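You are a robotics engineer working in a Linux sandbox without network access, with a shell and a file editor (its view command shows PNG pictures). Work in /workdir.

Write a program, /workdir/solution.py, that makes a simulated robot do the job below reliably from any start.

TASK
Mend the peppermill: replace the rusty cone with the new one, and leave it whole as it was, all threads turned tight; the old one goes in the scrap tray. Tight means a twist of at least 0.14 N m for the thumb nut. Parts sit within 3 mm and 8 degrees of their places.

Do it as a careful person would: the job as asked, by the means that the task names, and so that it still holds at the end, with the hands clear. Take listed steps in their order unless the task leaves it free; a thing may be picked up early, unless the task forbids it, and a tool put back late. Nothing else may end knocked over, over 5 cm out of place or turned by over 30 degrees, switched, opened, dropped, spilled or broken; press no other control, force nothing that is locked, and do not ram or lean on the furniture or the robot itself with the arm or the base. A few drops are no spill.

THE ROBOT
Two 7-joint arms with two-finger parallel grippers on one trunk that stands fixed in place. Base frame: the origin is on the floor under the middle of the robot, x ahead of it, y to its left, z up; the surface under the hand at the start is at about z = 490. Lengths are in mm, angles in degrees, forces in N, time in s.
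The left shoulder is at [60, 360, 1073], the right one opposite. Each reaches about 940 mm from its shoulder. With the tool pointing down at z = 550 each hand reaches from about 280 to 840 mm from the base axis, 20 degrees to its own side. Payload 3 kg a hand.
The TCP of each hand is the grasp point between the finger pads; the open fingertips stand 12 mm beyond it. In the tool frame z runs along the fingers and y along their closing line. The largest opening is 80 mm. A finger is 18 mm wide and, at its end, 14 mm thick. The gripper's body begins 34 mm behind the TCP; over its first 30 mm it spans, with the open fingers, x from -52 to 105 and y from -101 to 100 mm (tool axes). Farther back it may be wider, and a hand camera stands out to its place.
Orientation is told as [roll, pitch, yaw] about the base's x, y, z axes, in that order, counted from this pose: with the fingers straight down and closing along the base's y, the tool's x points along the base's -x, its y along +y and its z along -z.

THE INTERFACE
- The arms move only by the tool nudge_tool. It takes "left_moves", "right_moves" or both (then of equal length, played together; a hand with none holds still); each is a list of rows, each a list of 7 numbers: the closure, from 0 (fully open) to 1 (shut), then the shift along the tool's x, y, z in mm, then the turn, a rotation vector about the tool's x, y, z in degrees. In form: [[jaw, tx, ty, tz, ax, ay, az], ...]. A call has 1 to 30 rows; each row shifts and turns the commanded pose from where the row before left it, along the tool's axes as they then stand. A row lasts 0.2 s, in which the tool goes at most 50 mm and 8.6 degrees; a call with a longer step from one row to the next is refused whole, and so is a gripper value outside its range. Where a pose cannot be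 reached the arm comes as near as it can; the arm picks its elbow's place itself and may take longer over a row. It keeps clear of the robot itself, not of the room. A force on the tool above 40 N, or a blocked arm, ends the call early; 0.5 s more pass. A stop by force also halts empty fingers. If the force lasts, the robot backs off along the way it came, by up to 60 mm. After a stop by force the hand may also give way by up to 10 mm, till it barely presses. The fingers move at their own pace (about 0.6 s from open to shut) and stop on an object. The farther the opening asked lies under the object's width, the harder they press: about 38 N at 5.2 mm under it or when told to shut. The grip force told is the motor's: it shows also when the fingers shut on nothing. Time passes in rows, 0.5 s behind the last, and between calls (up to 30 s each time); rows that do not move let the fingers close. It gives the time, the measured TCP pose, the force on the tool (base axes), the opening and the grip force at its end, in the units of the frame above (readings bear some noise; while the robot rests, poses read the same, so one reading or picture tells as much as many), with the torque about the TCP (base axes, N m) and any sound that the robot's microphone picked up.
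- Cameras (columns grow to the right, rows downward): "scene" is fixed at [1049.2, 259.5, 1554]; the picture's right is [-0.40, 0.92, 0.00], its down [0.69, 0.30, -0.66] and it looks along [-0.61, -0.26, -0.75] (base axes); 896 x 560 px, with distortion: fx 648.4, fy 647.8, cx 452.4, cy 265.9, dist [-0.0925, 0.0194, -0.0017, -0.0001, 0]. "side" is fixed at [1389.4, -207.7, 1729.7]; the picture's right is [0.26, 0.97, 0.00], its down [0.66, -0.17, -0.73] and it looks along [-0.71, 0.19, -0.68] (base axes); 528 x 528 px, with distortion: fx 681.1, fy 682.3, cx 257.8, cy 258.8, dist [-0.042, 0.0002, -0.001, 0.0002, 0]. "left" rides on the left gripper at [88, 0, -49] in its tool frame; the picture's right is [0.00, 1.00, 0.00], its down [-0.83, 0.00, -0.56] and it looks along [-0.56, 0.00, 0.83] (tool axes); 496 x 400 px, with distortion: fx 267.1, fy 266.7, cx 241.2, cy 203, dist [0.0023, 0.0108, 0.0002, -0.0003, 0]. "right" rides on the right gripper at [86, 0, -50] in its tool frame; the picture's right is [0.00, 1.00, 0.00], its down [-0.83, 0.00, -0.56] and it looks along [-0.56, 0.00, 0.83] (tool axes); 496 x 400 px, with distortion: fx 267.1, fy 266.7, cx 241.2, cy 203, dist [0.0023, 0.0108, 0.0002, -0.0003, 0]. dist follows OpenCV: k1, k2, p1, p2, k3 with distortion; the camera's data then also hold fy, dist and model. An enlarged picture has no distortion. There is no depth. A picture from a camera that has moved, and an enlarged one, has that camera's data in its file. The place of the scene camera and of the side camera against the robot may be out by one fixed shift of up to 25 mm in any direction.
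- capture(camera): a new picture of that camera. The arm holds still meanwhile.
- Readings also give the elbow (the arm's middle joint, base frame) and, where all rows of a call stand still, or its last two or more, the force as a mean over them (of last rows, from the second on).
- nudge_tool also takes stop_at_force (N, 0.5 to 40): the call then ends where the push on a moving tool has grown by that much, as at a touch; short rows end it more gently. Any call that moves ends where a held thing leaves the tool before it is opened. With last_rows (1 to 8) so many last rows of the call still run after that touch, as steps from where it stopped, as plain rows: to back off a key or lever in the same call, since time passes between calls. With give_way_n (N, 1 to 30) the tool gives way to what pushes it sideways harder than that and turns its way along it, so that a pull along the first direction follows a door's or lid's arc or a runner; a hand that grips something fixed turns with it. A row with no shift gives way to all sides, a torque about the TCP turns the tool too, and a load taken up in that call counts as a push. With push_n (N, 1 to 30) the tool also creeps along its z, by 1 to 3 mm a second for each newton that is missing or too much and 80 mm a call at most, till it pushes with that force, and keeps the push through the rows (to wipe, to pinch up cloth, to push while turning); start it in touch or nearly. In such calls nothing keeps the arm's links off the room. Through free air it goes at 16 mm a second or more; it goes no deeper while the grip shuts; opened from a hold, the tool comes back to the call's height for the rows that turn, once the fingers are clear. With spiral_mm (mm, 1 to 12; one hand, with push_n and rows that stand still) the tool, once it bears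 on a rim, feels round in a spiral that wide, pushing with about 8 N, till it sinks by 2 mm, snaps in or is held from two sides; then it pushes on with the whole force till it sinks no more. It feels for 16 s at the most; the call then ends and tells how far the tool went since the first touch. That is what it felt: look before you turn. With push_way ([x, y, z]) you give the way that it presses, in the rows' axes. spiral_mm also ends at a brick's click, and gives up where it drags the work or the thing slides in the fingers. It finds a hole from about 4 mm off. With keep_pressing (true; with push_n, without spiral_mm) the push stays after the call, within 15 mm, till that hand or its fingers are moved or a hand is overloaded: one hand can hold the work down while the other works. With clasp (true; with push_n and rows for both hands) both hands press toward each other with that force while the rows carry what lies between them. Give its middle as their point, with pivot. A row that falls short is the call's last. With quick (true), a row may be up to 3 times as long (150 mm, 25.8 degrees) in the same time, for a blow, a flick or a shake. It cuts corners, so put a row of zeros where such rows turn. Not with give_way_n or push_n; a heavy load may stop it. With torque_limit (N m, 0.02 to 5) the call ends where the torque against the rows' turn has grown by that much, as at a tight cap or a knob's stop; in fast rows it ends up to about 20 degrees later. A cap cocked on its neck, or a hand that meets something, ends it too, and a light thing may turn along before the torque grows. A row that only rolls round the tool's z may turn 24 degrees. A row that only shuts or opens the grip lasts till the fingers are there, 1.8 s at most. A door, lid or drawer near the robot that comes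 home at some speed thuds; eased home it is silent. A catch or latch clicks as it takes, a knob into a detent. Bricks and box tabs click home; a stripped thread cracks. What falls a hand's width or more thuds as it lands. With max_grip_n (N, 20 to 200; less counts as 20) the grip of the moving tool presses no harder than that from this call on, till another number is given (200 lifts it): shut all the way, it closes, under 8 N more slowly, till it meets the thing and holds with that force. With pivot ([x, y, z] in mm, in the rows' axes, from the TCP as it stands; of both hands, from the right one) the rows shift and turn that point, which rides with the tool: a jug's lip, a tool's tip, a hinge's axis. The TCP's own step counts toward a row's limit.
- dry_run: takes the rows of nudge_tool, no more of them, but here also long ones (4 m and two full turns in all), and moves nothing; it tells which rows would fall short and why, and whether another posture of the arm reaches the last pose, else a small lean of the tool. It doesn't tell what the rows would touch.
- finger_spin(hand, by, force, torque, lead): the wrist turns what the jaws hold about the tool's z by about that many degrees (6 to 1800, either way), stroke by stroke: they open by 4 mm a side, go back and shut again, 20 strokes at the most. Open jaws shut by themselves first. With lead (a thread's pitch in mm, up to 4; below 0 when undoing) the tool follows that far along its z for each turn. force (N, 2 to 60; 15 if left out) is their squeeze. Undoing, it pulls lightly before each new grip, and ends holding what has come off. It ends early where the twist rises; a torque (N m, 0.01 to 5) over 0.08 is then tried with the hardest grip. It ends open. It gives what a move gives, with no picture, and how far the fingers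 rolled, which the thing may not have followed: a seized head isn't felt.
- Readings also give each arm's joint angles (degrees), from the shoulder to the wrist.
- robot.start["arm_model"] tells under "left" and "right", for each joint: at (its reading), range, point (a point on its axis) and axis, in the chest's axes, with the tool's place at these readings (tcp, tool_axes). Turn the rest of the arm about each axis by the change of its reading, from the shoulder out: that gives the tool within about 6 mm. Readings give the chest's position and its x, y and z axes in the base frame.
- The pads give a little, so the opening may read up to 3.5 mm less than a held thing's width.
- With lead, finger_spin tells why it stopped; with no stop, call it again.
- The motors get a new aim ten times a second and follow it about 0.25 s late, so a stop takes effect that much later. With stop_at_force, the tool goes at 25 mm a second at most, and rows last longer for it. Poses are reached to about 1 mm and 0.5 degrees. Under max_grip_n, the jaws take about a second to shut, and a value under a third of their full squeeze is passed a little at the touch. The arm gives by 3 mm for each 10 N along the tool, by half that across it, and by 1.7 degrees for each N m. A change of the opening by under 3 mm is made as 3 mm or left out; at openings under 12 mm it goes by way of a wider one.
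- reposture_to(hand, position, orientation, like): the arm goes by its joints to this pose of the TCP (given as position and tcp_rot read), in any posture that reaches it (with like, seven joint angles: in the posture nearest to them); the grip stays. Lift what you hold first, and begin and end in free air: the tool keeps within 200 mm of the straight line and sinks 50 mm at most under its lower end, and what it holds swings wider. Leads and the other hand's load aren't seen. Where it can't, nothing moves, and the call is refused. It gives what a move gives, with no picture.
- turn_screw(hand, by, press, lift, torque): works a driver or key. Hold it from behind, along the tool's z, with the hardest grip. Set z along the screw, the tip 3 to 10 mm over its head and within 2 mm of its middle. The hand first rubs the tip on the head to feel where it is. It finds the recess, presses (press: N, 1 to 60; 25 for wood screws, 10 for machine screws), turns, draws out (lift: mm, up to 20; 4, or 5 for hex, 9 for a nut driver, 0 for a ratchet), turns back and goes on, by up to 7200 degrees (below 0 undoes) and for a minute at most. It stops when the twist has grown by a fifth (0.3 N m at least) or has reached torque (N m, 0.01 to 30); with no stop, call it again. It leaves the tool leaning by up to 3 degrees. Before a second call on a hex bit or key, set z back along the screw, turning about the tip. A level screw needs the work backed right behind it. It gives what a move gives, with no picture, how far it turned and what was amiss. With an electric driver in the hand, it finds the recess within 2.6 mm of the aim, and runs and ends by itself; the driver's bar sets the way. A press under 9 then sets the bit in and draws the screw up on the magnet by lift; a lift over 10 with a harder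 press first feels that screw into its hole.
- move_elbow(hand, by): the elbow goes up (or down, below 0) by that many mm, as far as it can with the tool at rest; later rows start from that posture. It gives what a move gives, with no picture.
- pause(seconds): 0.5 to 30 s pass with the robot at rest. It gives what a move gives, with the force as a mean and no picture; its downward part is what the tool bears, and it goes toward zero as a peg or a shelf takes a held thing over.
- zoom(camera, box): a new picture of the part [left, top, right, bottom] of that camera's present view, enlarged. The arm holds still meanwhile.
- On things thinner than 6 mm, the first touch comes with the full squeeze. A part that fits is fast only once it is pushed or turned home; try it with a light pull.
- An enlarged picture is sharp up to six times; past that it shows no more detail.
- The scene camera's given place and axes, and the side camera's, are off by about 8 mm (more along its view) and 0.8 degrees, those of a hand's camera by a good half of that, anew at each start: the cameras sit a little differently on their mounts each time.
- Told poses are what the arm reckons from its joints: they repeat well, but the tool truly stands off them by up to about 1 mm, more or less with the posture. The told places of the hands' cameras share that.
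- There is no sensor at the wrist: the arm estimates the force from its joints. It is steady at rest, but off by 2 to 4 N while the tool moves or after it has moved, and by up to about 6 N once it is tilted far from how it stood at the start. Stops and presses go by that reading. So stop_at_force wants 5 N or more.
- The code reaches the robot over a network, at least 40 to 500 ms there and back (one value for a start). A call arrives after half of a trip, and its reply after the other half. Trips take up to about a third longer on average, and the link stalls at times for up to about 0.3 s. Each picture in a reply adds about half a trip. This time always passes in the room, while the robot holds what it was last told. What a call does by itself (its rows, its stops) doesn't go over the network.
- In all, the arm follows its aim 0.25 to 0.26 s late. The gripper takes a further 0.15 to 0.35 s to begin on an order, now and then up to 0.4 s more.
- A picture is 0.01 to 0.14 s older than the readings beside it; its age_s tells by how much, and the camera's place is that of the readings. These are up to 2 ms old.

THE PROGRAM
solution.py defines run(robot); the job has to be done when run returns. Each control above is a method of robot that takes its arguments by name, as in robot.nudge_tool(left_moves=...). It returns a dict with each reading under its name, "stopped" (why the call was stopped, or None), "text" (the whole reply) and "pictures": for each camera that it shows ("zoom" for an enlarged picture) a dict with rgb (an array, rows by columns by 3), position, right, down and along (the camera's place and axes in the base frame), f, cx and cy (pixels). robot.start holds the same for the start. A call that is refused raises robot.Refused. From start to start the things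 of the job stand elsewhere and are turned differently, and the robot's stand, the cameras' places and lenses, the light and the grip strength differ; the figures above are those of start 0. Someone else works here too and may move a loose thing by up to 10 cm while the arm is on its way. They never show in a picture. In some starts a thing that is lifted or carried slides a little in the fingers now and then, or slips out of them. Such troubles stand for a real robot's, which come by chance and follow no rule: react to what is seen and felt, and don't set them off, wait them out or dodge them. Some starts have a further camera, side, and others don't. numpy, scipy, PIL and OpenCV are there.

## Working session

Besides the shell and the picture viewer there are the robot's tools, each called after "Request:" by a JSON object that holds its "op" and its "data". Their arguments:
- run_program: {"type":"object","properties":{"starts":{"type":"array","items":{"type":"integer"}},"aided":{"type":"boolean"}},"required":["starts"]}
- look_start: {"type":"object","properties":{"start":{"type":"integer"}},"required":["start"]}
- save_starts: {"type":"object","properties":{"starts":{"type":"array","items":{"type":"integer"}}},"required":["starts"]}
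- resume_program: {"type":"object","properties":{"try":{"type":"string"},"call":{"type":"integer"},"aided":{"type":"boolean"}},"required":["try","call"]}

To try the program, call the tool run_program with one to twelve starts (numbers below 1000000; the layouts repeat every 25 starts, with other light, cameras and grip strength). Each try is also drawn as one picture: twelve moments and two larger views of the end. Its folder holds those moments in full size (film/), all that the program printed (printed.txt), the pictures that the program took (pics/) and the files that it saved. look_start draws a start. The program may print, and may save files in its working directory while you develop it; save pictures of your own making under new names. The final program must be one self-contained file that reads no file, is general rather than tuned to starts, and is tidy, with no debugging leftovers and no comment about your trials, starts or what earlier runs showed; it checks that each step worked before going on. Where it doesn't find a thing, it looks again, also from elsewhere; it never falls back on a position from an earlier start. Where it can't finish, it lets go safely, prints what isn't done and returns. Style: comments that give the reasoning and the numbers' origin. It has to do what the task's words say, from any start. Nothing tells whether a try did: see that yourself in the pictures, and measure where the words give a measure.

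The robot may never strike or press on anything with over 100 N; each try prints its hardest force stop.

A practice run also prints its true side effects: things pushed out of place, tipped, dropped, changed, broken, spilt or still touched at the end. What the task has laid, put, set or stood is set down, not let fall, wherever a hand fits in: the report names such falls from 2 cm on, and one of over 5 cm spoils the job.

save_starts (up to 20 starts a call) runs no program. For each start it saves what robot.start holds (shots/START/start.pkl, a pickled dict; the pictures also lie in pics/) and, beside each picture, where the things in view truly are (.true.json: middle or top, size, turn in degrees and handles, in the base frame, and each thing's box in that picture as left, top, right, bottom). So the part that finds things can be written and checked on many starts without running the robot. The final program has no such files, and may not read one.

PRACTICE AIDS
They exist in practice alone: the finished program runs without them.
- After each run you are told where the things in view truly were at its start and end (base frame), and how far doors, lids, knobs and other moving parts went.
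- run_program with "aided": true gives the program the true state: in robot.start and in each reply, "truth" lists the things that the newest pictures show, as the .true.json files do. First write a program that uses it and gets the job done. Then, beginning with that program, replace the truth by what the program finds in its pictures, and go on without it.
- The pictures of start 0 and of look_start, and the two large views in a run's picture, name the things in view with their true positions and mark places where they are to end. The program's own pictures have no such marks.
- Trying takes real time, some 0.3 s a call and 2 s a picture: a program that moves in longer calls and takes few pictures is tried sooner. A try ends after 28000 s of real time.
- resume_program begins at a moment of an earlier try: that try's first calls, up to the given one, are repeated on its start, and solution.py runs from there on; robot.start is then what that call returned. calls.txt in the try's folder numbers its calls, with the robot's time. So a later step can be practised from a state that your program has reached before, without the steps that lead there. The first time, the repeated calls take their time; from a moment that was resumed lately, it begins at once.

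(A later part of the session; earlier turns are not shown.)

```bash
cd /workdir && wc -l src/*; grep -vE " N[0-9]+ " runs/013_start0/log.txt | cut -c1-170 | head -70; for s in 8 10; do echo == $s; grep -E "see_rise|push_n|HOLD|SETB|see_close|see_yaw|CAL|tight" runs/013_start$s/log.txt | cut -c1-250; done
```

```text
  182 src/a_geometry.py
   40 src/b2_parts.py
   68 src/b_models.py
  184 src/c_vision.py
  119 src/d_arm.py
  337 src/e_eyes.py
  379 src/f_job.py
 1309 total
1|3 STEP _ca
2|5 RESID [-0.06  0.75  0.3 ] 0.0
4|5 SEE spot_mill MILL 0.72 [709.54 48.36 787.35 y21.0 t0.0] 1.3s
4|5 SEE spot_mill MILL 0.72 [709.54 48.36 787.35 y21.0 t0.0] 1.7s
5|13 RESID [0.84 0.46 0.25] 0.22
6|13 SEE spot_mill MILL 0.77 [717.66 59.28 786.74 y21.0 t0.0] 1.6s
6|13 SEE spot_mill MILL 0.77 [717.66 59.28 786.74 y21.0 t0.0] 1.0s
6|13 SEE spot_mill MILL 0.53 [2207.15 -2453.44 -3093.54 y20.9 t0.0] 0.5s
8|22 SEE spot_mill MILL 0.69 [715.61 38.23 786.39 y21.0 t0.0] 1.1s
8|22 SEE spot_mill MILL 0.18 [830.09 67.12 640.02 y21.2 t0.0] 0.9s
8|22 SEE spot_mill MILL 0.11 [931.10 509.37 125.98 y32.9 t0.0] 0.6s
11|34 SEE spot_mill MILL 0.71 [732.35 44.53 786.36 y21.0 t0.0] 1.1s
11|34 SEE spot_mill MILL 0.71 [732.35 44.53 786.36 y21.0 t0.0] 1.0s
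12|43 RESID [0.59 0.27 0.35] 0.1
14|45 SEE calibrate PADS 0.98 [709.36 49.32 1044.50 y109.2 t180.0] 0.1s
16|47 SEE calibrate PADS 0.94 [709.26 49.10 1044.41 y109.2 t179.9] 0.1s
16|47 CAL [-0.11  7.94  8.47] [-0.07  0.03  0.01] [721.51 48.37 784.24 y21.0 t0.0]
16|47 STEP take_stock
17|47 SEE see_mill MILL 0.78 [721.26 48.28 784.18 y21.0 t0.0] 0.1s
17|47 SEE see_yaw BRIDGE 0.65 [721.08 48.04 902.62 y110.7 t1.2] 0.1s
17|47 SEE see_yaw CRANK 0.39 [721.39 47.98 926.22 y108.4 t1.9] 0.6s
22|58 SEE see_close TRAY 0.60 [679.83 -124.41 784.05 y91.2 t0.6] 0.4s
23|70 RESID [-0.21 -0.24 -0.72] 0.22
25|70 SEE see_close CONE 0.00 [757.85 108.30 784.18 y-0.0 t0.0] 0.0s
26|70 SEE see_close CONE 0.54 [745.31 118.25 801.17 y139.5 t102.5] 0.3s
26|70 STEP unscrew
29|113 SEE see_mill MILL 0.81 [721.50 48.44 784.22 y111.0 t0.0] 0.3s
33|118 SEE see_mill MILL 0.80 [721.73 48.32 783.99 y110.9 t0.0] 0.2s
33|118 SEE see_rise NUT 0.75 [721.84 48.17 940.07 y110.9 t0.4] 0.3s
39|136 RESID [ 0.17 -0.38  3.51] 0.14
40|136 SEE see_mill MILL 0.80 [722.19 48.92 783.96 y110.9 t0.0] 0.1s
40|136 SEE see_rise NUT 0.64 [722.33 48.74 941.13 y110.9 t0.4] 0.3s
41|139 RESID [-0.67 -0.19  0.63] 0.32
46|153 RESID [ 0.25 -0.19 -2.33] 0.1
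47|153 SEE see_mill MILL 0.81 [721.43 48.45 783.98 y112.9 t0.0] 0.4s
47|153 SEE see_rise NUT 0.64 [721.57 48.25 942.21 y112.9 t0.3] 0.6s
48|156 RESID [ 0.45 -0.96 -2.29] 0.1
53|169 RESID [-0.6  -1.12 -1.25] 0.1
54|169 SEE see_mill MILL 0.81 [721.69 48.74 784.20 y112.9 t0.0] 0.1s
54|169 SEE see_rise NUT 0.62 [721.83 48.52 943.53 y112.8 t0.3] 0.2s
55|172 RESID [-0.62 -0.74 -0.87] 0.1
60|185 RESID [ 0.37 -0.66 -1.63] 0.22
61|185 SEE see_mill MILL 0.83 [722.10 48.89 784.02 y112.8 t0.0] 0.2s
61|185 SEE see_rise NUT 0.60 [722.24 48.71 944.23 y112.8 t0.3] 0.5s
62|188 RESID [ 0.04 -0.57 -0.87] 0.22
68|202 SEE see_mill MILL 0.81 [722.25 49.58 784.00 y112.9 t0.0] 0.1s
68|202 SEE see_rise NUT 0.57 [722.41 49.40 945.28 y112.9 t0.2] 0.2s
74|217 RESID [-0.26 -0.07 -0.68] 0.14
75|217 SEE see_mill MILL 0.82 [722.62 49.99 784.03 y112.8 t0.0] 0.2s
75|217 SEE see_rise NUT 0.55 [722.76 49.81 946.37 y112.8 t0.2] 0.3s
76|220 RESID [-0.28  0.48 -0.63] 0.14
82|233 SEE see_mill MILL 0.81 [722.75 50.36 783.91 y112.8 t0.0] 0.2s
82|233 SEE see_rise NUT 0.55 [722.95 50.39 947.28 y112.8 t0.2] 0.3s
86|246 STEP park thumb nut
87|246 SEE tight NUT 0.82 [722.84 50.38 969.51 y52.7 t1.0]
87|246 SEE see_hold NUT 0.82 [722.83 50.51 969.44 y52.7 t1.1] 0.2s
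87|246 HOLD thumb nut [ 0.11  0.37  0.12 27.41  0.   -0.  ] -> [ 0.22 -0.15  0.49 27.41 -0.56 -0.07]
89|255 CONTACT 0.20
91|258 RESID [-0.74  0.34 -0.11] 0.18
91|258 STEP park crank
91|258 Traceback (most recent call last):
  File "solution.py", line 1364, in run
    try: fn(Spy(robot))
         ~~^^^^^^^^^^^^
  File "solution.py", line 1393, in probe
    b = Mender(robot); b.mend(); A = b.arm
                       ~~~~~~^^
  File "solution.py", line 1300, in mend
    self.insist(self.park, part)
    ~~~~~~~~~~~^^^^^^^^^^^^^^^^^
== 8
16|42 CAL [ 2.14 -0.47 12.82] [-0.16 -0.37 -0.12] [770.65 11.98 784.82 y61.5 t0.0]
17|42 SEE see_yaw BRIDGE 0.55 [771.33 11.40 902.19 y61.8 t2.0] 0.2s
17|42 SEE see_yaw CRANK 0.62 [771.49 11.72 926.47 y-118.4 t2.2] 0.6s
22|52 SEE see_close TRAY 0.69 [730.14 -152.73 784.46 y92.3 t0.7] 0.2s
25|61 SEE see_close CONE 0.00 [751.40 77.24 801.50 y128.5 t104.0] 0.2s
30|119 SEE see_close CONE 0.47 [873.22 -35.42 787.51 y-170.9 t102.5] 0.5s
36|146 SEE see_rise NUT 0.64 [770.48 11.15 940.70 y63.4 t0.6] 0.4s
39|154  N14 {'push_n': 4.0, 'push_way': [0, 0, 1], 'torque_limit': 0.45} [770.9, 12.1, 955.0] [-0.2, 0.0, 79.2] F [5.0, -0.1, 2.5] Tz -0.1 o 26.3 33.1 
43|161 SEE see_rise NUT 0.63 [770.46 11.31 941.73 y61.9 t0.6] 0.4s
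46|169  N14 {'push_n': 4.0, 'push_way': [0, 0, -1], 'torque_limit': 0.45} [770.5, 11.2, 954.8] [0.1, 0.0, 78.9] F [-2.4, 2.3, -4.8] Tz -0.06 o 26.1 32.5 
50|176 SEE see_rise NUT 0.65 [769.72 10.70 942.67 y62.5 t0.6] 0.2s
53|184  N14 {'push_n': 4.0, 'push_way': [0, 0, -1], 'torque_limit': 0.45} [769.5, 11.4, 959.4] [0.0, -0.1, 78.9] F [-1.6, 1.6, -2.8] Tz -0.11 o 26.5 32.5 
57|191 SEE see_rise NUT 0.62 [768.63 10.47 943.74 y63.5 t0.6] 0.2s
60|199  N14 {'push_n': 4.0, 'push_way': [0, 0, -1], 'torque_limit': 0.45} [768.7, 10.0, 959.8] [0.0, 0.2, 78.9] F [0.1, -1.8, -5.1] Tz -0.08 o 26.1 32.9 
64|205 SEE see_rise NUT 0.57 [768.01 9.20 944.66 y70.8 t0.6] 0.3s
67|213  N14 {'push_n': 4.0, 'push_way': [0, 0, -1], 'torque_limit': 0.45} [768.5, 10.0, 958.6] [0.2, -0.2, 79.3] F [0.1, 4.5, -2.4] Tz -0.09 o 26.3 33.1 
71|220 SEE see_rise NUT 0.56 [767.85 8.91 945.57 y70.8 t0.6] 0.2s
74|228  N14 {'push_n': 4.0, 'push_way': [0, 0, -1], 'torque_limit': 0.45} [767.3, 8.8, 960.8] [0.0, -0.1, 78.3] F [-0.3, -1.0, -1.7] Tz -0.06 o 26.5 33.2 
78|234 SEE see_rise NUT 0.50 [766.94 8.39 946.69 y71.5 t0.5] 0.2s
81|241  N14 {'push_n': 4.0, 'push_way': [0, 0, -1], 'torque_limit': 0.45} [767.8, 8.6, 964.3] [-0.3, 0.0, 78.7] F [0.0, 1.8, 0.3] Tz -0.15 o 26.1 32.8 
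85|248 SEE see_rise NUT 0.42 [766.80 8.62 947.48 y71.6 t0.4] 0.5s
85|248 SETBACK the thumb nut was not seen on the spindle
88|251 SEE see_rise NUT 0.44 [766.96 8.78 947.47 y71.6 t0.4] 0.2s
88|251 SETBACK the thumb nut was not seen on the spindle
91|254 SEE see_rise NUT 0.45 [766.95 8.92 947.44 y71.6 t0.4] 0.3s
91|254 SETBACK the thumb nut was not seen on the spindle
94|256 SEE see_rise NUT 0.45 [766.96 8.80 947.46 y71.6 t0.4] 0.2s
97|264  N14 {'push_n': 4.0, 'push_way': [0, 0, 1], 'torque_limit': 0.45} [766.9, 9.9, 960.9] [-0.2, -0.2, 79.0] F [3.1, 1.1, 3.3] Tz -0.03 o 26.3 33.0 
101|270 SEE see_rise NUT 0.49 [766.73 8.46 947.81 y71.6 t0.8] 0.2s
104|278  N14 {'push_n': 4.0, 'push_way': [0, 0, -1], 'torque_limit': 0.45} [768.0, 8.2, 993.0] [0.3, 0.3, 78.4] F [0.8, 1.6, -0.6] Tz -0.09 o 26.5 32.6 
106|279 SEE tight NUT 0.71 [764.90 8.78 972.99 y11.6 t0.9]
106|279 HOLD thumb nut [-0.31  0.37 -1.81 66.59  0.    0.3 ] -> [ 0.37  1.1  -1.89 66.59 -0.66  0.46]
== 10
16|40 CAL [-0.91 -0.47 -3.23] [-0.05 -0.05  0.06] [735.54 78.12 783.76 y-2.0 t0.0]
17|40 SEE see_yaw BRIDGE 0.43 [735.87 77.78 901.98 y87.8 t0.3] 0.1s
17|40 SEE see_yaw CRANK 0.38 [735.77 78.10 925.86 y-91.8 t3.0] 0.5s
22|49 SEE see_close TRAY 0.64 [677.97 -46.33 783.51 y87.9 t1.2] 0.3s
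29|116 SEE see_close CONE 0.00 [758.78 12.74 783.84 y0.1 t0.0] 0.0s
30|116 SEE see_close CONE 0.72 [691.76 -4.47 800.85 y-92.8 t103.3] 0.4s
36|145 SEE see_rise NUT 0.69 [735.79 77.84 939.97 y88.1 t0.3] 0.3s
39|153  N14 {'push_n': 4.0, 'push_way': [0, 0, 1], 'torque_limit': 0.45} [735.6, 77.4, 953.9] [0.1, 0.0, 82.6] F [-2.1, -0.9, 4.4] Tz -0.02 o 26.0 41.2 
43|159 SEE see_rise NUT 0.61 [736.05 77.61 940.98 y88.1 t0.2] 0.4s
46|166  N14 {'push_n': 4.0, 'push_way': [0, 0, -1], 'torque_limit': 0.45} [735.8, 78.2, 954.8] [-0.1, 0.1, 82.4] F [0.0, -1.7, -3.8] Tz -0.11 o 26.4 40.8 
50|172 SEE see_rise NUT 0.65 [736.14 77.96 941.91 y88.2 t0.2] 0.2s
53|180  N14 {'push_n': 4.0, 'push_way': [0, 0, -1], 'torque_limit': 0.45} [735.9, 77.5, 957.0] [0.1, 0.0, 82.4] F [-4.5, -0.2, -3.8] Tz 0.04 o 26.0 40.9 
57|186 SEE see_rise NUT 0.65 [736.31 78.13 942.91 y88.2 t0.3] 0.2s
60|193  N14 {'push_n': 4.0, 'push_way': [0, 0, -1], 'torque_limit': 0.45} [735.9, 78.4, 958.1] [0.1, -0.2, 82.5] F [-1.0, -0.8, -3.6] Tz 0.05 o 26.0 41.1 
64|199 SEE see_rise NUT 0.60 [736.66 78.76 943.80 y88.3 t0.2] 0.2s
67|206  N14 {'push_n': 4.0, 'push_way': [0, 0, -1], 'torque_limit': 0.45} [736.7, 78.7, 958.8] [0.0, 0.1, 82.3] F [-4.2, -1.5, -2.3] Tz -0.07 o 26.4 40.9 
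71|212 SEE see_rise NUT 0.58 [737.11 78.79 945.04 y88.3 t0.2] 0.2s
74|220  N14 {'push_n': 4.0, 'push_way': [0, 0, -1], 'torque_limit': 0.45} [737.0, 78.9, 959.9] [0.0, -0.1, 82.6] F [-1.0, -0.1, -4.3] Tz 0.1 o 26.0 41.1 
78|226 SEE see_rise NUT 0.56 [737.26 78.92 946.01 y88.3 t0.2] 0.2s
81|233  N14 {'push_n': 4.0, 'push_way': [0, 0, -1], 'torque_limit': 0.45} [736.6, 79.3, 963.1] [-0.1, -0.1, 82.4] F [-0.6, -0.2, -1.0] Tz 0.0 o 26.0 41.0 
85|239 SEE see_rise NUT 0.54 [737.20 79.15 946.69 y88.3 t0.2] 0.2s
88|246  N14 {'push_n': 4.0, 'push_way': [0, 0, -1], 'torque_limit': 0.45} [737.3, 79.2, 972.7] [0.3, 0.0, 82.4] F [0.5, -1.3, -1.1] Tz -0.04 o 26.4 41.1 
90|248 SEE tight NUT 0.86 [737.52 80.22 970.93 y28.4 t0.8]
90|248 HOLD thumb nut [-0.48  0.37 -0.49 54.23  0.    0.3 ] -> [-0.32  0.44 -1.23 54.22 -0.59  0.32]
```

```bash
cd /workdir; wc -l src/*.py dev/*.py; cat src/a_geometry.py src/b_models.py src/b2_parts.py
```

```text
   182 src/a_geometry.py
    40 src/b2_parts.py
    68 src/b_models.py
   184 src/c_vision.py
   119 src/d_arm.py
   337 src/e_eyes.py
   379 src/f_job.py
    67 dev/base.py
    81 dev/debug.py
    25 dev/e1.py
    20 dev/e2.py
    47 dev/e3.py
    44 dev/e4.py
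    27 dev/e5.py
    22 dev/e6.py
    32 dev/e7.py
    23 dev/e8.py
    68 dev/meas.py
    50 dev/meas2.py
    32 dev/meas3.py
    11 dev/mont.py
    48 dev/p1.py
    11 dev/p2.py
    12 dev/t1.py
     5 dev/t2.py
    35 dev/t3.py
    45 dev/t4.py
    46 dev/t5.py
    34 dev/vt.py
  2094 total
"""Mend the peppermill with the left arm and its hand camera.

The mill is a stack on a fixed spindle: cone, bridge, setting wheel, crank, thumb nut. Only the
nut has a thread. The program unscrews it, lays the upper four parts out on the table, stands the
rusty cone in the scrap tray, and builds the stack up again over the new cone.

The metal parts mirror their surroundings, so their colour says little. They are found by their
edges instead: a model of each thing is fitted to the edges in enlarged pictures. Lengths are in
mm and angles in degrees; a pose is a 4 x 4 matrix from a thing's own frame to the base frame.
"""
import itertools
import math
from dataclasses import dataclass

import cv2
import numpy as np
from scipy.ndimage import map_coordinates
from scipy.spatial.transform import Rotation


class Failure(Exception):
    """A step cannot be finished."""


class Setback(Exception):
    """A step went wrong in a way that a new look and a new attempt may mend."""


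# ---------------------------------------------------------------------------------------- poses

def shift(x=0.0, y=0.0, z=0.0):
    pose = np.eye(4)
    pose[:3, 3] = x, y, z
    return pose


def turn(x=0.0, y=0.0, z=0.0):
    """The pose that turns by this rotation vector."""
    pose = np.eye(4)
    pose[:3, :3] = cv2.Rodrigues(np.radians([x, y, z]))[0]
    return pose


def apply(pose, points):
    return np.asarray(points) @ pose[:3, :3].T + pose[:3, 3]


def varied(pose, change):
    """The pose shifted by change[:3] along its own axes and turned by change[3:] about them."""
    return pose @ shift(*change[:3]) @ turn(*change[3:6])


def wrap(angle, period=360.0):
    return (angle + period / 2) % period - period / 2


def bearing(vector):
    return math.degrees(math.atan2(vector[1], vector[0]))


def tilt(pose):
    return math.degrees(math.acos(np.clip(pose[2, 2], -1, 1)))


def apart(a, b):
    """The level distance between two poses."""
    return float(np.linalg.norm(a[:2, 3] - b[:2, 3]))


inv = np.linalg.inv


# --------------------------------------------------------------------------------------- shapes

def segment(a, b, step):
    """Points and directions along a straight edge."""
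    count = max(1, round(np.linalg.norm(b - a) / step))
    return a + (np.arange(count)[:, None] + 0.5) / count * (b - a), np.tile(b - a, (count, 1))


class Lathe:
    """A turned body. Its profile lists (radius, height) upward; rings are its sharp edges."""

    def __init__(self, profile, rings, bore=-np.inf, at=(0.0, 0.0), outline=True):
        self.radii, self.heights = np.array(profile, float).T
        self.rings, self.bore, self.outline = rings, bore, outline
        self.at = np.array([*at, 0.0])

    def gap(self, points):
        """Roughly the distance of points from the body; below zero inside it."""
        x, y, z = np.moveaxis(points - self.at, -1, 0)
        r = np.hypot(x, y)
        return np.maximum.reduce([r - np.interp(z, self.heights, self.radii), self.bore - r,
                                  self.heights[0] - z, z - self.heights[-1]])

    def _arc(self, radius, height, a):
        return (self.at + np.c_[radius * np.cos(a), radius * np.sin(a), 0 * a + height],
                np.c_[-np.sin(a), np.cos(a), 0 * a])

    def _circle(self, radius, height, step):
        count = max(8, int(2 * np.pi * radius / step))
        return self._arc(radius, height, np.linspace(0, 2 * np.pi, count, endpoint=False))

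    def surface(self, step):
        count = 2 + int((self.heights[-1] - self.heights[0]) / step)
        heights = np.linspace(self.heights[0], self.heights[-1], count)
        return np.vstack([self._circle(np.interp(z, self.heights, self.radii), z, step)[0]
                          for z in heights])

    def edges(self, eye, step):
        """Points and directions of the rings, and of the outline as seen from the eye."""
        found = [self._circle(radius, height, step) for radius, height in self.rings]
        if not self.outline:
            return found
        x, y, z = eye - self.at
        toward, slopes = math.atan2(y, x), np.diff(self.radii) / np.diff(self.heights)
        # The line of sight grazes each face of the profile this far round from the eye's side.
        grazes = np.arccos(np.clip((self.radii[1:] + slopes * (z - self.heights[1:]))
                                   / max(math.hypot(x, y), 1e-6), -1, 1))
        for k, side in itertools.product(range(len(slopes)), (-1, 1)):
            ends = np.c_[self.radii, self.heights][k:k + 2]
            if 0 < grazes[k] < np.pi:
                a = toward + side * grazes[k]
                found.append(segment(*(self.at + [r * np.cos(a), r * np.sin(a), h]
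                                       for r, h in ends), step))
            # From one face to the next, the outline runs along the corner between them.
            radius, height = ends[0]
            if k and slopes[k] < slopes[k - 1] and (radius, height) not in self.rings:
                a = np.arange(*sorted(grazes[k - 1:k + 1]), step / radius)
                found.append(self._arc(radius, height, toward + side * a))
        return found


class Block:
    """A box between two corners; lines lists its sharp edges as pairs of end points."""

    def __init__(self, low, high, lines=()):
        self.low, self.high = np.minimum(low, high), np.maximum(low, high)
        self.lines = np.array(lines, float)

    def gap(self, points):
        return np.maximum(self.low - points, points - self.high).max(axis=-1)

    def surface(self, step):
        ticks = [np.linspace(a, b, 2 + int((b - a) / step)) for a, b in zip(self.low, self.high)]
        points = np.stack(np.meshgrid(*ticks), -1).reshape(-1, 3)
        return points[self.gap(points) > -1e-6]

    def edges(self, eye, step):
        return [segment(a, b, step) for a, b in self.lines]


class Shape:
    """A thing as a set of pieces; step is the spacing of the points taken along its edges."""

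    def __init__(self, step, *pieces):
        self.step, self.pieces = step, pieces
        self.points = np.vstack([piece.surface(min(4 * step, 8.0)) for piece in pieces])
        self.middle = (self.points.min(axis=0) + self.points.max(axis=0)) / 2
        self.size = float(np.linalg.norm(self.points - self.middle, axis=1).max())

    def gap(self, points):
        return np.min([piece.gap(points) for piece in self.pieces], axis=0)

    def hides(self, points, eye):
        """Which points the shape hides from the eye, all in the shape's own frame."""
        rays = eye - points
        length = np.linalg.norm(rays, axis=1, keepdims=True)
        rays = rays / length
        # Each ray is probed inside the shape's bounding ball, most finely near its start.
        nearest = ((self.middle - points) * rays).sum(axis=1, keepdims=True)
        first = np.clip(nearest - self.size, 0.4, length)
        last = np.clip(nearest + self.size, 0.4, length)
        t = first + (last - first) * np.linspace(0, 1, 24) ** 1.5
        return (self.gap(points[:, None] + t[..., None] * rays[:, None]) < -0.2).any(axis=1)

    def edges(self, eye, coarse=1.0):
        """Points and directions of the edges that can be seen from the eye."""
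        found = [e for piece in self.pieces for e in piece.edges(eye, self.step * coarse)]
        points, directions = (np.vstack(column) for column in zip(*found))
        seen = ~self.hides(points, eye)
        return points[seen], directions[seen]


def rails(x0, x1, half, z):
    """The two long edges of a bar along x."""
    return [[(x0, y, z), (x1, y, z)] for y in (-half, half)]


def frame(half_x, half_y, z, corner):
    """The four sides of a rectangle, short of its rounded corners."""
    return (rails(corner - half_x, half_x - corner, half_y, z)
            + [[(x, corner - half_y, z), (x, half_y - corner, z)] for x in (-half_x, half_x)])


# Sizes are measured on the things themselves, in enlarged pictures from several sides. Each
# frame has its origin on the axis at the thing's foot, z upward and x along the bar or arm.
RIM, SPINDLE_TIP, BOARD_THICKNESS, TRAY_FLOOR = 118.0, 164.0, 14.0, 4.0
HOPPER_RADIUS = 52.0
MILL = Shape(
    3.0,
    Lathe([(22, 85), (40, 98), (52, 114), (52, RIM)], [(52, RIM), (46, RIM)], outline=False),
    Block((-64, -64, 0), (64, 64, 85), frame(64, 64, 85, 8)),
    Lathe([(4, RIM), (4, SPINDLE_TIP)], [], outline=False))
TRAY = Shape(
    3.0,
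    Block((-45, -55, 0), (45, 55, TRAY_FLOOR)),
    *(Block((s * 42, -55, 0), (s * 45, 55, 22), [[(s * x, -45, 22), (s * x, 45, 22)]
                                                 for x in (42, 45)]) for s in (-1, 1)),
    *(Block((-45, s * 52, 0), (45, s * 55, 22), [[(-35, s * y, 22), (35, s * y, 22)]
                                                 for y in (52, 55)]) for s in (-1, 1)))
CONE = Shape(
    0.8,
    Lathe([(16.7, 0), (16.7, 4), (8.4, 23.5), (7.5, 24.5), (7.5, 42.9), (6.5, 44)],
          [(16.7, 0), (7.5, 42.9), (6.5, 44), (4.3, 44)], bore=4.3))
BRIDGE = Shape(
    1.0,
    Lathe([(14.5, 0), (14.5, 12.2), (14, 13)],
          [(14.5, 0.2), (14.5, 12.2), (14, 13), (9, 13), (8.2, 11.6)], bore=8.2),
    Block((-56, -10.9, 0), (56, 10.9, 6), rails(-52, 52, 10.9, 6) + rails(-52, 52, 10.9, 0.2)
          + [[(x, -7, z), (x, 7, z)] for x in (-56, 56) for z in (0.2, 6)]))
WHEEL = Shape(
    1.0,
    Lathe([(18, 0), (18, 9.3), (17.4, 10)],
          [(18, 0.5), (18, 9.3), (17.4, 10), (5.15, 10), (4.35, 9.15)], bore=4.35))
CRANK = Shape(
    1.0,
    Lathe([(11.85, 0), (11.85, 13.2), (11.4, 14)],
          [(11.85, 0.4), (11.85, 13.2), (11.4, 14), (5.05, 14), (4.3, 13.15)], bore=4.3),
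    Block((12, -6.35, 4.5), (90, 6.35, 6.3), rails(12, 66, 6.35, 6.3)),
    Lathe([(6, 8.5), (8, 18), (12.5, 30), (12.5, 34), (5, 42)], [], at=(80, 0), outline=False))
NUT = Shape(
    0.7,
    Lathe([(13.6, 0), (13.6, 14.5), (13.4, 15.5), (10.8, 18.5), (8.8, 20.4), (5.5, 21.7), (2, 22.3)],
          [(13.45, 1.1), (13.4, 15.5)]))


PADS_OFF = 0.37   # the pads' middle plane lies this far along the tool's y


def fingers(opening):
    """The dark finger pads in the tool frame, with the edges that the hand camera sees."""
    pads = []
    for side in (-1, 1):
        inner, outer = (PADS_OFF + side * (opening / 2 + d) for d in (0.0, 9.3))
        first, last = inner + side * 2, outer - side * 2
        pads.append(Block((-9, inner, -5.85), (9, outer, 9), [
            [(9, first, 9), (9, last, 9)], [(9, first, -5.85), (9, last, -5.85)],
            [(-9, first, -5.85), (-9, last, -5.85)], [(9, outer, -5), (9, outer, 8)]]))
    return Shape(0.5, *pads)


def finger_blocks(opening):
    """The whole fingers in the tool frame; they thicken outward toward the palm."""
    return [Block((-half, side * opening / 2, z0), (half, side * (opening / 2 + thick), z1))
            for side in (-1, 1) for half, thick, z0, z1 in ((9, 15, -6, 12), (11, 27, -34, -6))]


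# The rest of the hand, each part grown by 6 mm for safety: palm, cameras on both sides, wrist.
PALM = Shape(2.0, Block((-38, -107, -110), (38, 107, -28)), Block((-58, -30, -110), (113, 30, -28)),
             Block((-80, -30, -110), (0, 30, -46)), Block((-90, -90, -180), (90, 90, -105)))
BOARD = Shape(10.0, Block((-215, -150, 0), (215, 150, BOARD_THICKNESS)))


@dataclass(eq=False)
class Thing:
    name: str
    shape: Shape
    rests: list           # the ways it lies on a level surface, as (pose, period of its yaw)
    seat: float = 0.0     # the height of its foot in the mill
    period: int = 360     # the turn after which it looks the same on the spindle
    grip: float = 0.0     # the TCP's height over its foot
    width: float = 0.0    # the opening that is read when the pads hold it
    skews: tuple = tuple(range(0, 360, 15))   # yaws of the tool against it that the fingers fit


UPRIGHT = np.eye(4)
# A fallen cone lies on the rim of its skirt and the end of its neck, 104 degrees from upright.
CONE_RESTS = [(UPRIGHT, 0), (shift(z=17) @ turn(y=104), 360)]
# The fingertips stand 12 mm beyond the TCP and are kept 1.5 mm or more over the part's foot.
# Bridge and cones are held higher, so that the palm stays over the spindle's tip.
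nut = Thing('thumb nut', NUT, [(UPRIGHT, 0)], 156.0, 15, 13.5, 26.2)
crank = Thing('crank', CRANK, [(shift(z=1.1) @ turn(y=5.5), 360)], 142.0, 360, 13.5, 23.3,
              (0, -20, 20))
wheel = Thing('setting wheel', WHEEL, [(UPRIGHT, 0)], 132.0, 36, 13.5, 35.1)
bridge = Thing('bridge', BRIDGE, [(UPRIGHT, 180)], RIM, 180, 14.5, 28.4, (0, 180))
old_cone = Thing('rusty cone', CONE, CONE_RESTS, 88.0, 15, 45.0, 14.3)
new_cone = Thing('new cone', CONE, CONE_RESTS, 88.0, 15, 45.0, 14.3)
tray = Thing('scrap tray', TRAY, [(UPRIGHT, 180)])
PITCH = 1.25   # of the spindle's M8 thread
```

```bash
cd /workdir; cat src/c_vision.py src/d_arm.py
```

```text
# --------------------------------------------------------------------------------------- vision

class View:
    """A picture with its camera. error leads from the camera's told pose to its true one."""

    def __init__(self, picture, error=np.eye(4)):
        self.told = shift(*picture['position'])
        self.told[:3, :3] = np.array([picture[k] for k in ('right', 'down', 'along')]).T
        self.pose = self.told @ error
        self.focal = np.array([picture['f'], picture.get('fy', picture['f'])])
        self.centre = np.array([picture['cx'], picture['cy']])
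        self.rgb = np.ascontiguousarray(picture['rgb'])
        if picture.get('dist') is not None:
            matrix = np.vstack([np.c_[np.diag(self.focal), self.centre], [0, 0, 1]])
            self.rgb = cv2.undistort(self.rgb, matrix, np.array(picture['dist'], float))
        self.limit = np.array(self.rgb.shape[1::-1]) - 1
        smooth = cv2.GaussianBlur(self.rgb.astype(np.float32), (0, 0), 1.0)
        self.gy, self.gx = np.gradient(smooth, axis=(0, 1))
        # Most pixels show no edge, so the median slope is that of the grain.
        self.grain = max(1.5, 2.5 * float(np.median(np.sqrt((self.gx**2 + self.gy**2).sum(2)))))
        self.fields = {}
        self.screens = []   # (shape, pose) of known things that may hide others

    def pixels(self, local):
        """The pixels of points that are given in the camera's frame."""
        return self.centre + self.focal * local[..., :2] / np.maximum(local[..., 2:], 1.0)

    def at_height(self, pixels, height):
        rays = np.c_[(pixels - self.centre) / self.focal, np.ones(len(pixels))]
        rays = rays @ self.pose[:3, :3].T
        return self.pose[:3, 3] + rays * (height - self.pose[2, 3]) / rays[:, 2:]

    def scale(self, point):
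        """Pixels per mm at a point."""
        return self.focal[0] / max(apply(inv(self.pose), point)[2], 1.0)

    def shows(self, pixels):
        return ((pixels > 2) & (pixels < self.limit - 2)).all(axis=-1)

    def colours(self, points):
        u, v = np.moveaxis(self.pixels(apply(inv(self.pose), points)), -1, 0)
        return np.stack([map_coordinates(self.rgb[..., c].astype(np.float32), [v, u], order=1)
                         for c in range(3)], -1)

    def field(self, blur):
        """Edge directions as complex numbers of twice the angle, whatever the contrast."""
        if blur not in self.fields:
            xx, yy, xy = ((a * b).sum(2) for a, b in
                          ((self.gx, self.gx), (self.gy, self.gy), (self.gx, self.gy)))
            level = cv2.dilate(xx + yy, np.ones((5, 5))) + self.grain**2
            parts = [cv2.GaussianBlur(v / level, (0, 0), blur) for v in (xx - yy, 2 * xy)]
            self.fields[blur] = np.pad(parts[0] + 1j * parts[1], 1).astype(np.complex64)
        return self.fields[blur]

    def outline(self, shape, local, coarse=1.0):
        """The edges of a shape posed in the camera's frame: points, pixels, pixel normals."""
        points, directions = shape.edges(inv(local)[:3, 3], coarse)
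        for screen, pose in self.screens:
            camera = inv(pose) @ self.pose
            seen = ~screen.hides(apply(camera @ local, points), camera[:3, 3])
            points, directions = points[seen], directions[seen]
        pixels = self.pixels(apply(local, points))
        along = self.pixels(apply(local, points + 1e-3 * directions)) - pixels
        along /= np.linalg.norm(along, axis=1, keepdims=True) + 1e-12
        return points, pixels, along[:, ::-1] * [1, -1]

    def edges_near(self, pixels, normals, reach):
        """The offset of the likeliest edge along each normal, and its weight from 0 to 1."""
        t = np.arange(-math.ceil(reach) - 1.0, math.ceil(reach) + 1.5, 0.5)
        spots = (pixels[:, None] + t[:, None] * normals[:, None]).astype(np.float32)
        gx, gy = (cv2.remap(g, spots, None, cv2.INTER_LINEAR) for g in (self.gx, self.gy))
        across = ((gx * normals[:, :1, None] + gy * normals[:, 1:, None]) ** 2).sum(2)
        total = (gx**2 + gy**2).sum(2)
        before, here, after = across[:, :-2], across[:, 1:-1], across[:, 2:]
        # An edge counts if it runs within 25 degrees of the model's.
        peak = (here >= before) & (here > after) & (here > 0.82 * total[:, 1:-1])
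        weight = peak * here / (here + self.grain**2)
        best = (np.arange(len(pixels)), (weight * np.exp(-(t[1:-1] / reach) ** 2)).argmax(1))
        a, b, c = before[best], here[best], after[best]
        offset = t[1:-1][best[1]] + 0.25 * (a - c) / np.minimum(a - 2 * b + c, -1e-6)
        return np.clip(offset, t[0], t[-1]), weight[best] * self.shows(pixels)


def fit(sights, place, spread, reaches=(1.5, 1.0, 0.6, 0.4)):
    """Find the parameters that lay the shapes' edges on those of the pictures.

    sights lists (view, shape); place(parameters) gives each shape's pose in its camera's frame;
    spread is how far each parameter is expected to lie from zero. Each round looks for edges
    within its reach, in mm. Returns the parameters and the share of the edges that was found.
    """
    spread = np.array(spread, float)
    x = np.zeros(len(spread))
    for reach in reaches:
        matches = []
        for (view, shape), local in zip(sights, place(x)):
            scale = view.focal[0] / max(apply(local, shape.middle)[2], 1.0)
            points, pixels, normals = view.outline(shape, local)
            if len(points) < 20:
                return x, 0.0
            offset, weight = view.edges_near(pixels, normals, max(reach * scale, 4 * reach))
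            # The models are good to about 0.15 mm, the edges in a picture to half a pixel.
            matches.append((view, points, pixels + offset[:, None] * normals, normals, weight,
                            max(0.15 * scale, 0.5)))

        def misfit(x):
            return np.concatenate([
                ((view.pixels(apply(local, points)) - target) * normals).sum(1) / noise
                for (view, points, target, normals, _, noise), local in zip(matches, place(x))])

        found = np.concatenate([m[4] for m in matches])
        # Neighbouring points share their errors: a picture counts as 25 independent ones.
        worth = np.concatenate([m[4] * 25 / len(m[4]) for m in matches])
        error = misfit(x)
        slopes = np.array([(misfit(x + d) - error) / 0.01 for d in 0.01 * np.eye(len(x))]).T
        step = np.zeros(len(x))
        for _ in range(6):
            weight = worth / (1 + ((error + slopes @ step) / (3 * reach)) ** 2)
            step = -np.linalg.solve(slopes.T @ (weight[:, None] * slopes) + np.diag(spread**-2),
                                    slopes.T @ (weight * error) + x * spread**-2)
        x = x + step
    return x, float(np.mean(found * (abs(misfit(x)) < 2)))


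def refine(view, shape, pose, spread, axes=np.eye(3)):
    """Fit one pose. spread holds for shifts along and turns about the axes (base by default)."""
    def moved(x):
        return (shift(*(pose[:3, 3] + axes @ x[:3])) @ turn(*(axes @ x[3:]))
                @ shift(*-pose[:3, 3]) @ pose)
    camera = inv(view.pose)
    x, share = fit([(view, shape)], lambda x: [camera @ moved(x)], spread)
    return share, moved(x)


def scan(view, shape, poses, half, ways=np.eye(3)[:2]):
    """Slide the shape from each pose by up to half along two ways; the best places come first."""
    camera, hits = inv(view.pose), []
    for pose in poses:
        middle = apply(pose, shape.middle)
        scale = view.scale(middle)
        blur = max(1.0, round(0.6 * min(shape.step, 1.5) * scale * 2) / 2)
        points, pixels, normals = view.outline(shape, camera @ pose, coarse=2.0)
        if len(points) < 20:
            continue
        ticks = np.linspace(-half, half, 1 + 2 * math.ceil(half * scale / blur / 1.2))
        slides = np.stack(np.meshgrid(ticks, ticks), -1).reshape(-1, 2) @ ways
        local = (apply(camera @ pose, points) + (slides @ camera[:3, :3].T)[:, None])
        spots = np.clip(view.pixels(local.astype(np.float32)) + 1.5, 0, view.limit + 2).astype(int)
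        wanted = (normals[:, 0] - 1j * normals[:, 1]) ** 2 / len(points)
        score = (view.field(blur)[spots[..., 1], spots[..., 0]] @ wanted.astype(np.complex64)).real
        hits.append((float(score.max()) * math.sqrt(blur), shift(*slides[score.argmax()]) @ pose))
    return [pose for _, pose in sorted(hits, key=lambda hit: -hit[0])]


def locate(view, shape, poses, half, spread, axes=np.eye(3), tries=3):
    """The best fit (share of edges found, pose) near the poses, sliding in the axes' x-y plane."""
    hits = scan(view, shape, poses, half, axes.T[:2])[:tries]
    return max((refine(view, shape, pose, spread, axes) for pose in hits),
               key=lambda hit: hit[0], default=(0.0, poses[0]))


def blue_bowls(view):
    """Where the mill's blue hopper may be, as rough middles of its rim; the largest comes first."""
    red, green, blue = np.moveaxis(cv2.blur(view.rgb, (3, 3)) + 6.0, -1, 0)
    mask = ((blue > 1.3 * green) & (blue > 1.6 * red)).astype(np.uint8)
    mask = cv2.morphologyEx(mask, cv2.MORPH_OPEN, np.ones((3, 3)))
    count, labels, stats, middles = cv2.connectedComponentsWithStats(mask)
    found = []
    for label in sorted(range(1, count), key=lambda k: -stats[k, cv2.CC_STAT_AREA])[:3]:
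        if stats[label, cv2.CC_STAT_AREA] < 60:
            break
        # Bridge and crank cut the bowl into several patches.
        near = np.linalg.norm(middles - middles[label], axis=1) < stats[label, 2:4].max()
        rows, columns = np.nonzero(near[labels] & (labels > 0))
        rays = np.c_[(np.c_[columns, rows] - view.centre) / view.focal, np.ones(len(rows))]
        rays /= np.linalg.norm(rays, axis=1, keepdims=True)
        # Seen head-on from any side, the bowl is as wide as its rim, which gives its distance.
        facing = Rotation.align_vectors([[0, 0, 1]], [rays.mean(axis=0)])[0]
        rays = facing.apply(rays)
        middle, radius = cv2.minEnclosingCircle((rays[:, :2] / rays[:, 2:]).astype(np.float32))
        local = facing.inv().apply([*middle, 1.0]) * HOPPER_RADIUS / radius
        found.append(apply(view.pose, local))
    return found


# ------------------------------------------------------------------------------------------ arm

DOWN = np.diag([-1.0, 1.0, -1.0, 1.0])   # the tool at roll, pitch and yaw zero


def tool(position, yaw, lean=(0.0, 0.0)):
    """A tool pose: fingers down, turned by yaw, then leaned by a level rotation vector."""
    return shift(*position) @ turn(*lean) @ turn(z=yaw) @ DOWN


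class Arm:
    """One arm. Rows count from the commanded pose, so that is kept here as aim."""

    def __init__(self, robot, side):
        self.robot, self.side = robot, side
        self.shoulder = np.array([60.0, 360.0 if side == 'left' else -360.0, 1073.0])
        low, high = robot.start['arm_model'][side]['range'][6]
        self.roll_middle, self.roll_half = (low + high) / 2, (high - low) / 2
        self.read(robot.start)
        self.aim = self.pose
        self.asked = min(self.opening, 80.0)

    def read(self, reply):
        angles = reply[f'{self.side}_tcp_rot']
        self.pose = shift(*reply[f'{self.side}_position'])
        self.pose[:3, :3] = Rotation.from_euler('xyz', angles, degrees=True).as_matrix()
        self.pose = self.pose @ DOWN
        self.opening = reply[f'{self.side}_opening']
        self.force = np.array(reply[f'{self.side}_wrist_force'])
        self.torque = np.array(reply[f'{self.side}_wrist_torque'])

    def middle_yaw(self, position):
        """The yaw at which the last joint is in the middle of its range."""
        return bearing(position - self.shoulder) + self.roll_middle

    def coordinates(self, pose):
        """Position, yaw and lean of a pose, with the yaw counted as the last joint runs."""
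        axis = np.cross([0, 0, -1], pose[:3, 2])
        lean = axis[:2] / max(np.linalg.norm(axis), 1e-9) * tilt(pose @ DOWN)
        middle = self.middle_yaw(pose[:3, 3])
        yaw = bearing((turn(*-lean) @ pose @ DOWN)[:3, 0])
        return np.array([*pose[:3, 3], middle + wrap(yaw - middle), *lean])

    def slack(self, pose):
        """How far a pose lies within reach.

        By the arm's model the wrist is 210 mm behind the TCP and 88 mm off the tool's axis, and
        the stretched arm carries it 719 mm from the shoulder.
        """
        behind = pose[:3, 3] - 210 * pose[:3, 2] - self.shoulder
        along = behind @ pose[:3, 2]
        return 719 - math.hypot(along, math.sqrt(behind @ behind - along**2) - 88)

    def reaches(self, pose):
        off = abs(self.coordinates(pose)[3] - self.middle_yaw(pose[:3, 3]))
        return self.slack(pose) > 0 and off < self.roll_half - 12

    def within_reach(self, pose, margin=12.0):
        """The pose, drawn in level toward the shoulder as far as needed."""
        while self.slack(pose) < margin and apart(pose, shift(*self.shoulder)) > 300:
            inward = (self.shoulder - pose[:3, 3])[:2]
            pose = shift(*(2 * inward / np.linalg.norm(inward))) @ pose
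        return pose

    def play(self, poses, **options):
        """Run one row to each pose. Returns why the arm stopped short, or None."""
        for first in range(0, len(poses), 30):
            rows = []
            for pose in poses[first:first + 30]:
                step = inv(self.aim) @ pose
                angles = Rotation.from_matrix(step[:3, :3]).as_rotvec(degrees=True)
                rows.append([1 - self.asked / 80, *step[:3, 3].tolist(), *angles.tolist()])
                self.aim = pose
            reply = self.robot.nudge_tool(**{f'{self.side}_moves': rows}, **options)
            self.read(reply)
            if reply['stopped'] or 'push_n' in options:
                self.aim = self.pose
            if reply['stopped']:
                return reply['stopped']
        return None

    def line(self, start, goal, step=45.0, angle=8.0):
        """Poses from start to goal, with a shorter step at each end for a gentle start and stop."""
        a, b = self.coordinates(start), self.coordinates(goal)
        swing = abs(b[3] - a[3]) + np.linalg.norm(b[4:] - a[4:])
        count = math.ceil(max(np.linalg.norm(b[:3] - a[:3]) / step, swing / angle, 1e-6))
        shares = np.append((np.arange(count) + 0.5) / count, 1.0)
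        return [tool(c[:3], c[3], c[4:]) for c in a + shares[:, None] * (b - a)]

    def move(self, *goals):
        """Go through free air, resting at each goal so that the lagging arm cuts no corner."""
        poses = []
        for start, goal in zip((self.aim, *goals), goals):
            if not np.allclose(start, goal, atol=0.01):
                poses += self.line(start, goal) + [goal]
        stopped = self.play(poses + [goals[-1]])
        # One reading may be a millimetre short of settled, but their mean is the true aim.
        aim, reading = self.coordinates(self.aim), self.coordinates(self.pose)
        c = aim + (reading - aim) * (0.2 if np.abs(reading - aim).max() < 3 else 1.0)
        self.aim = tool(c[:3], c[3], c[4:])
        return stopped

    def feel(self, goal, force=6.0, speed=25.0):
        """Go slowly toward the goal until the push grows by force. Returns why it stopped."""
        poses = self.line(self.aim, goal, step=speed * 0.2, angle=2.0)
        stopped = self.play(poses, stop_at_force=force)
        way = goal[:3, 3] - poses[0][:3, 3]
        if stopped and np.linalg.norm(way) > 0.1:
            # The aim now lies on the line, as far along as the tool got.
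            left = (goal[:3, 3] - self.pose[:3, 3]) @ way / (way @ way)
            self.aim = shift(*(-left * way)) @ goal
        return stopped

    def grip(self, opening):
        """Set the fingers in a call of its own: they begin late, and must be done before a move."""
        self.asked = opening
        self.play([self.aim])
```

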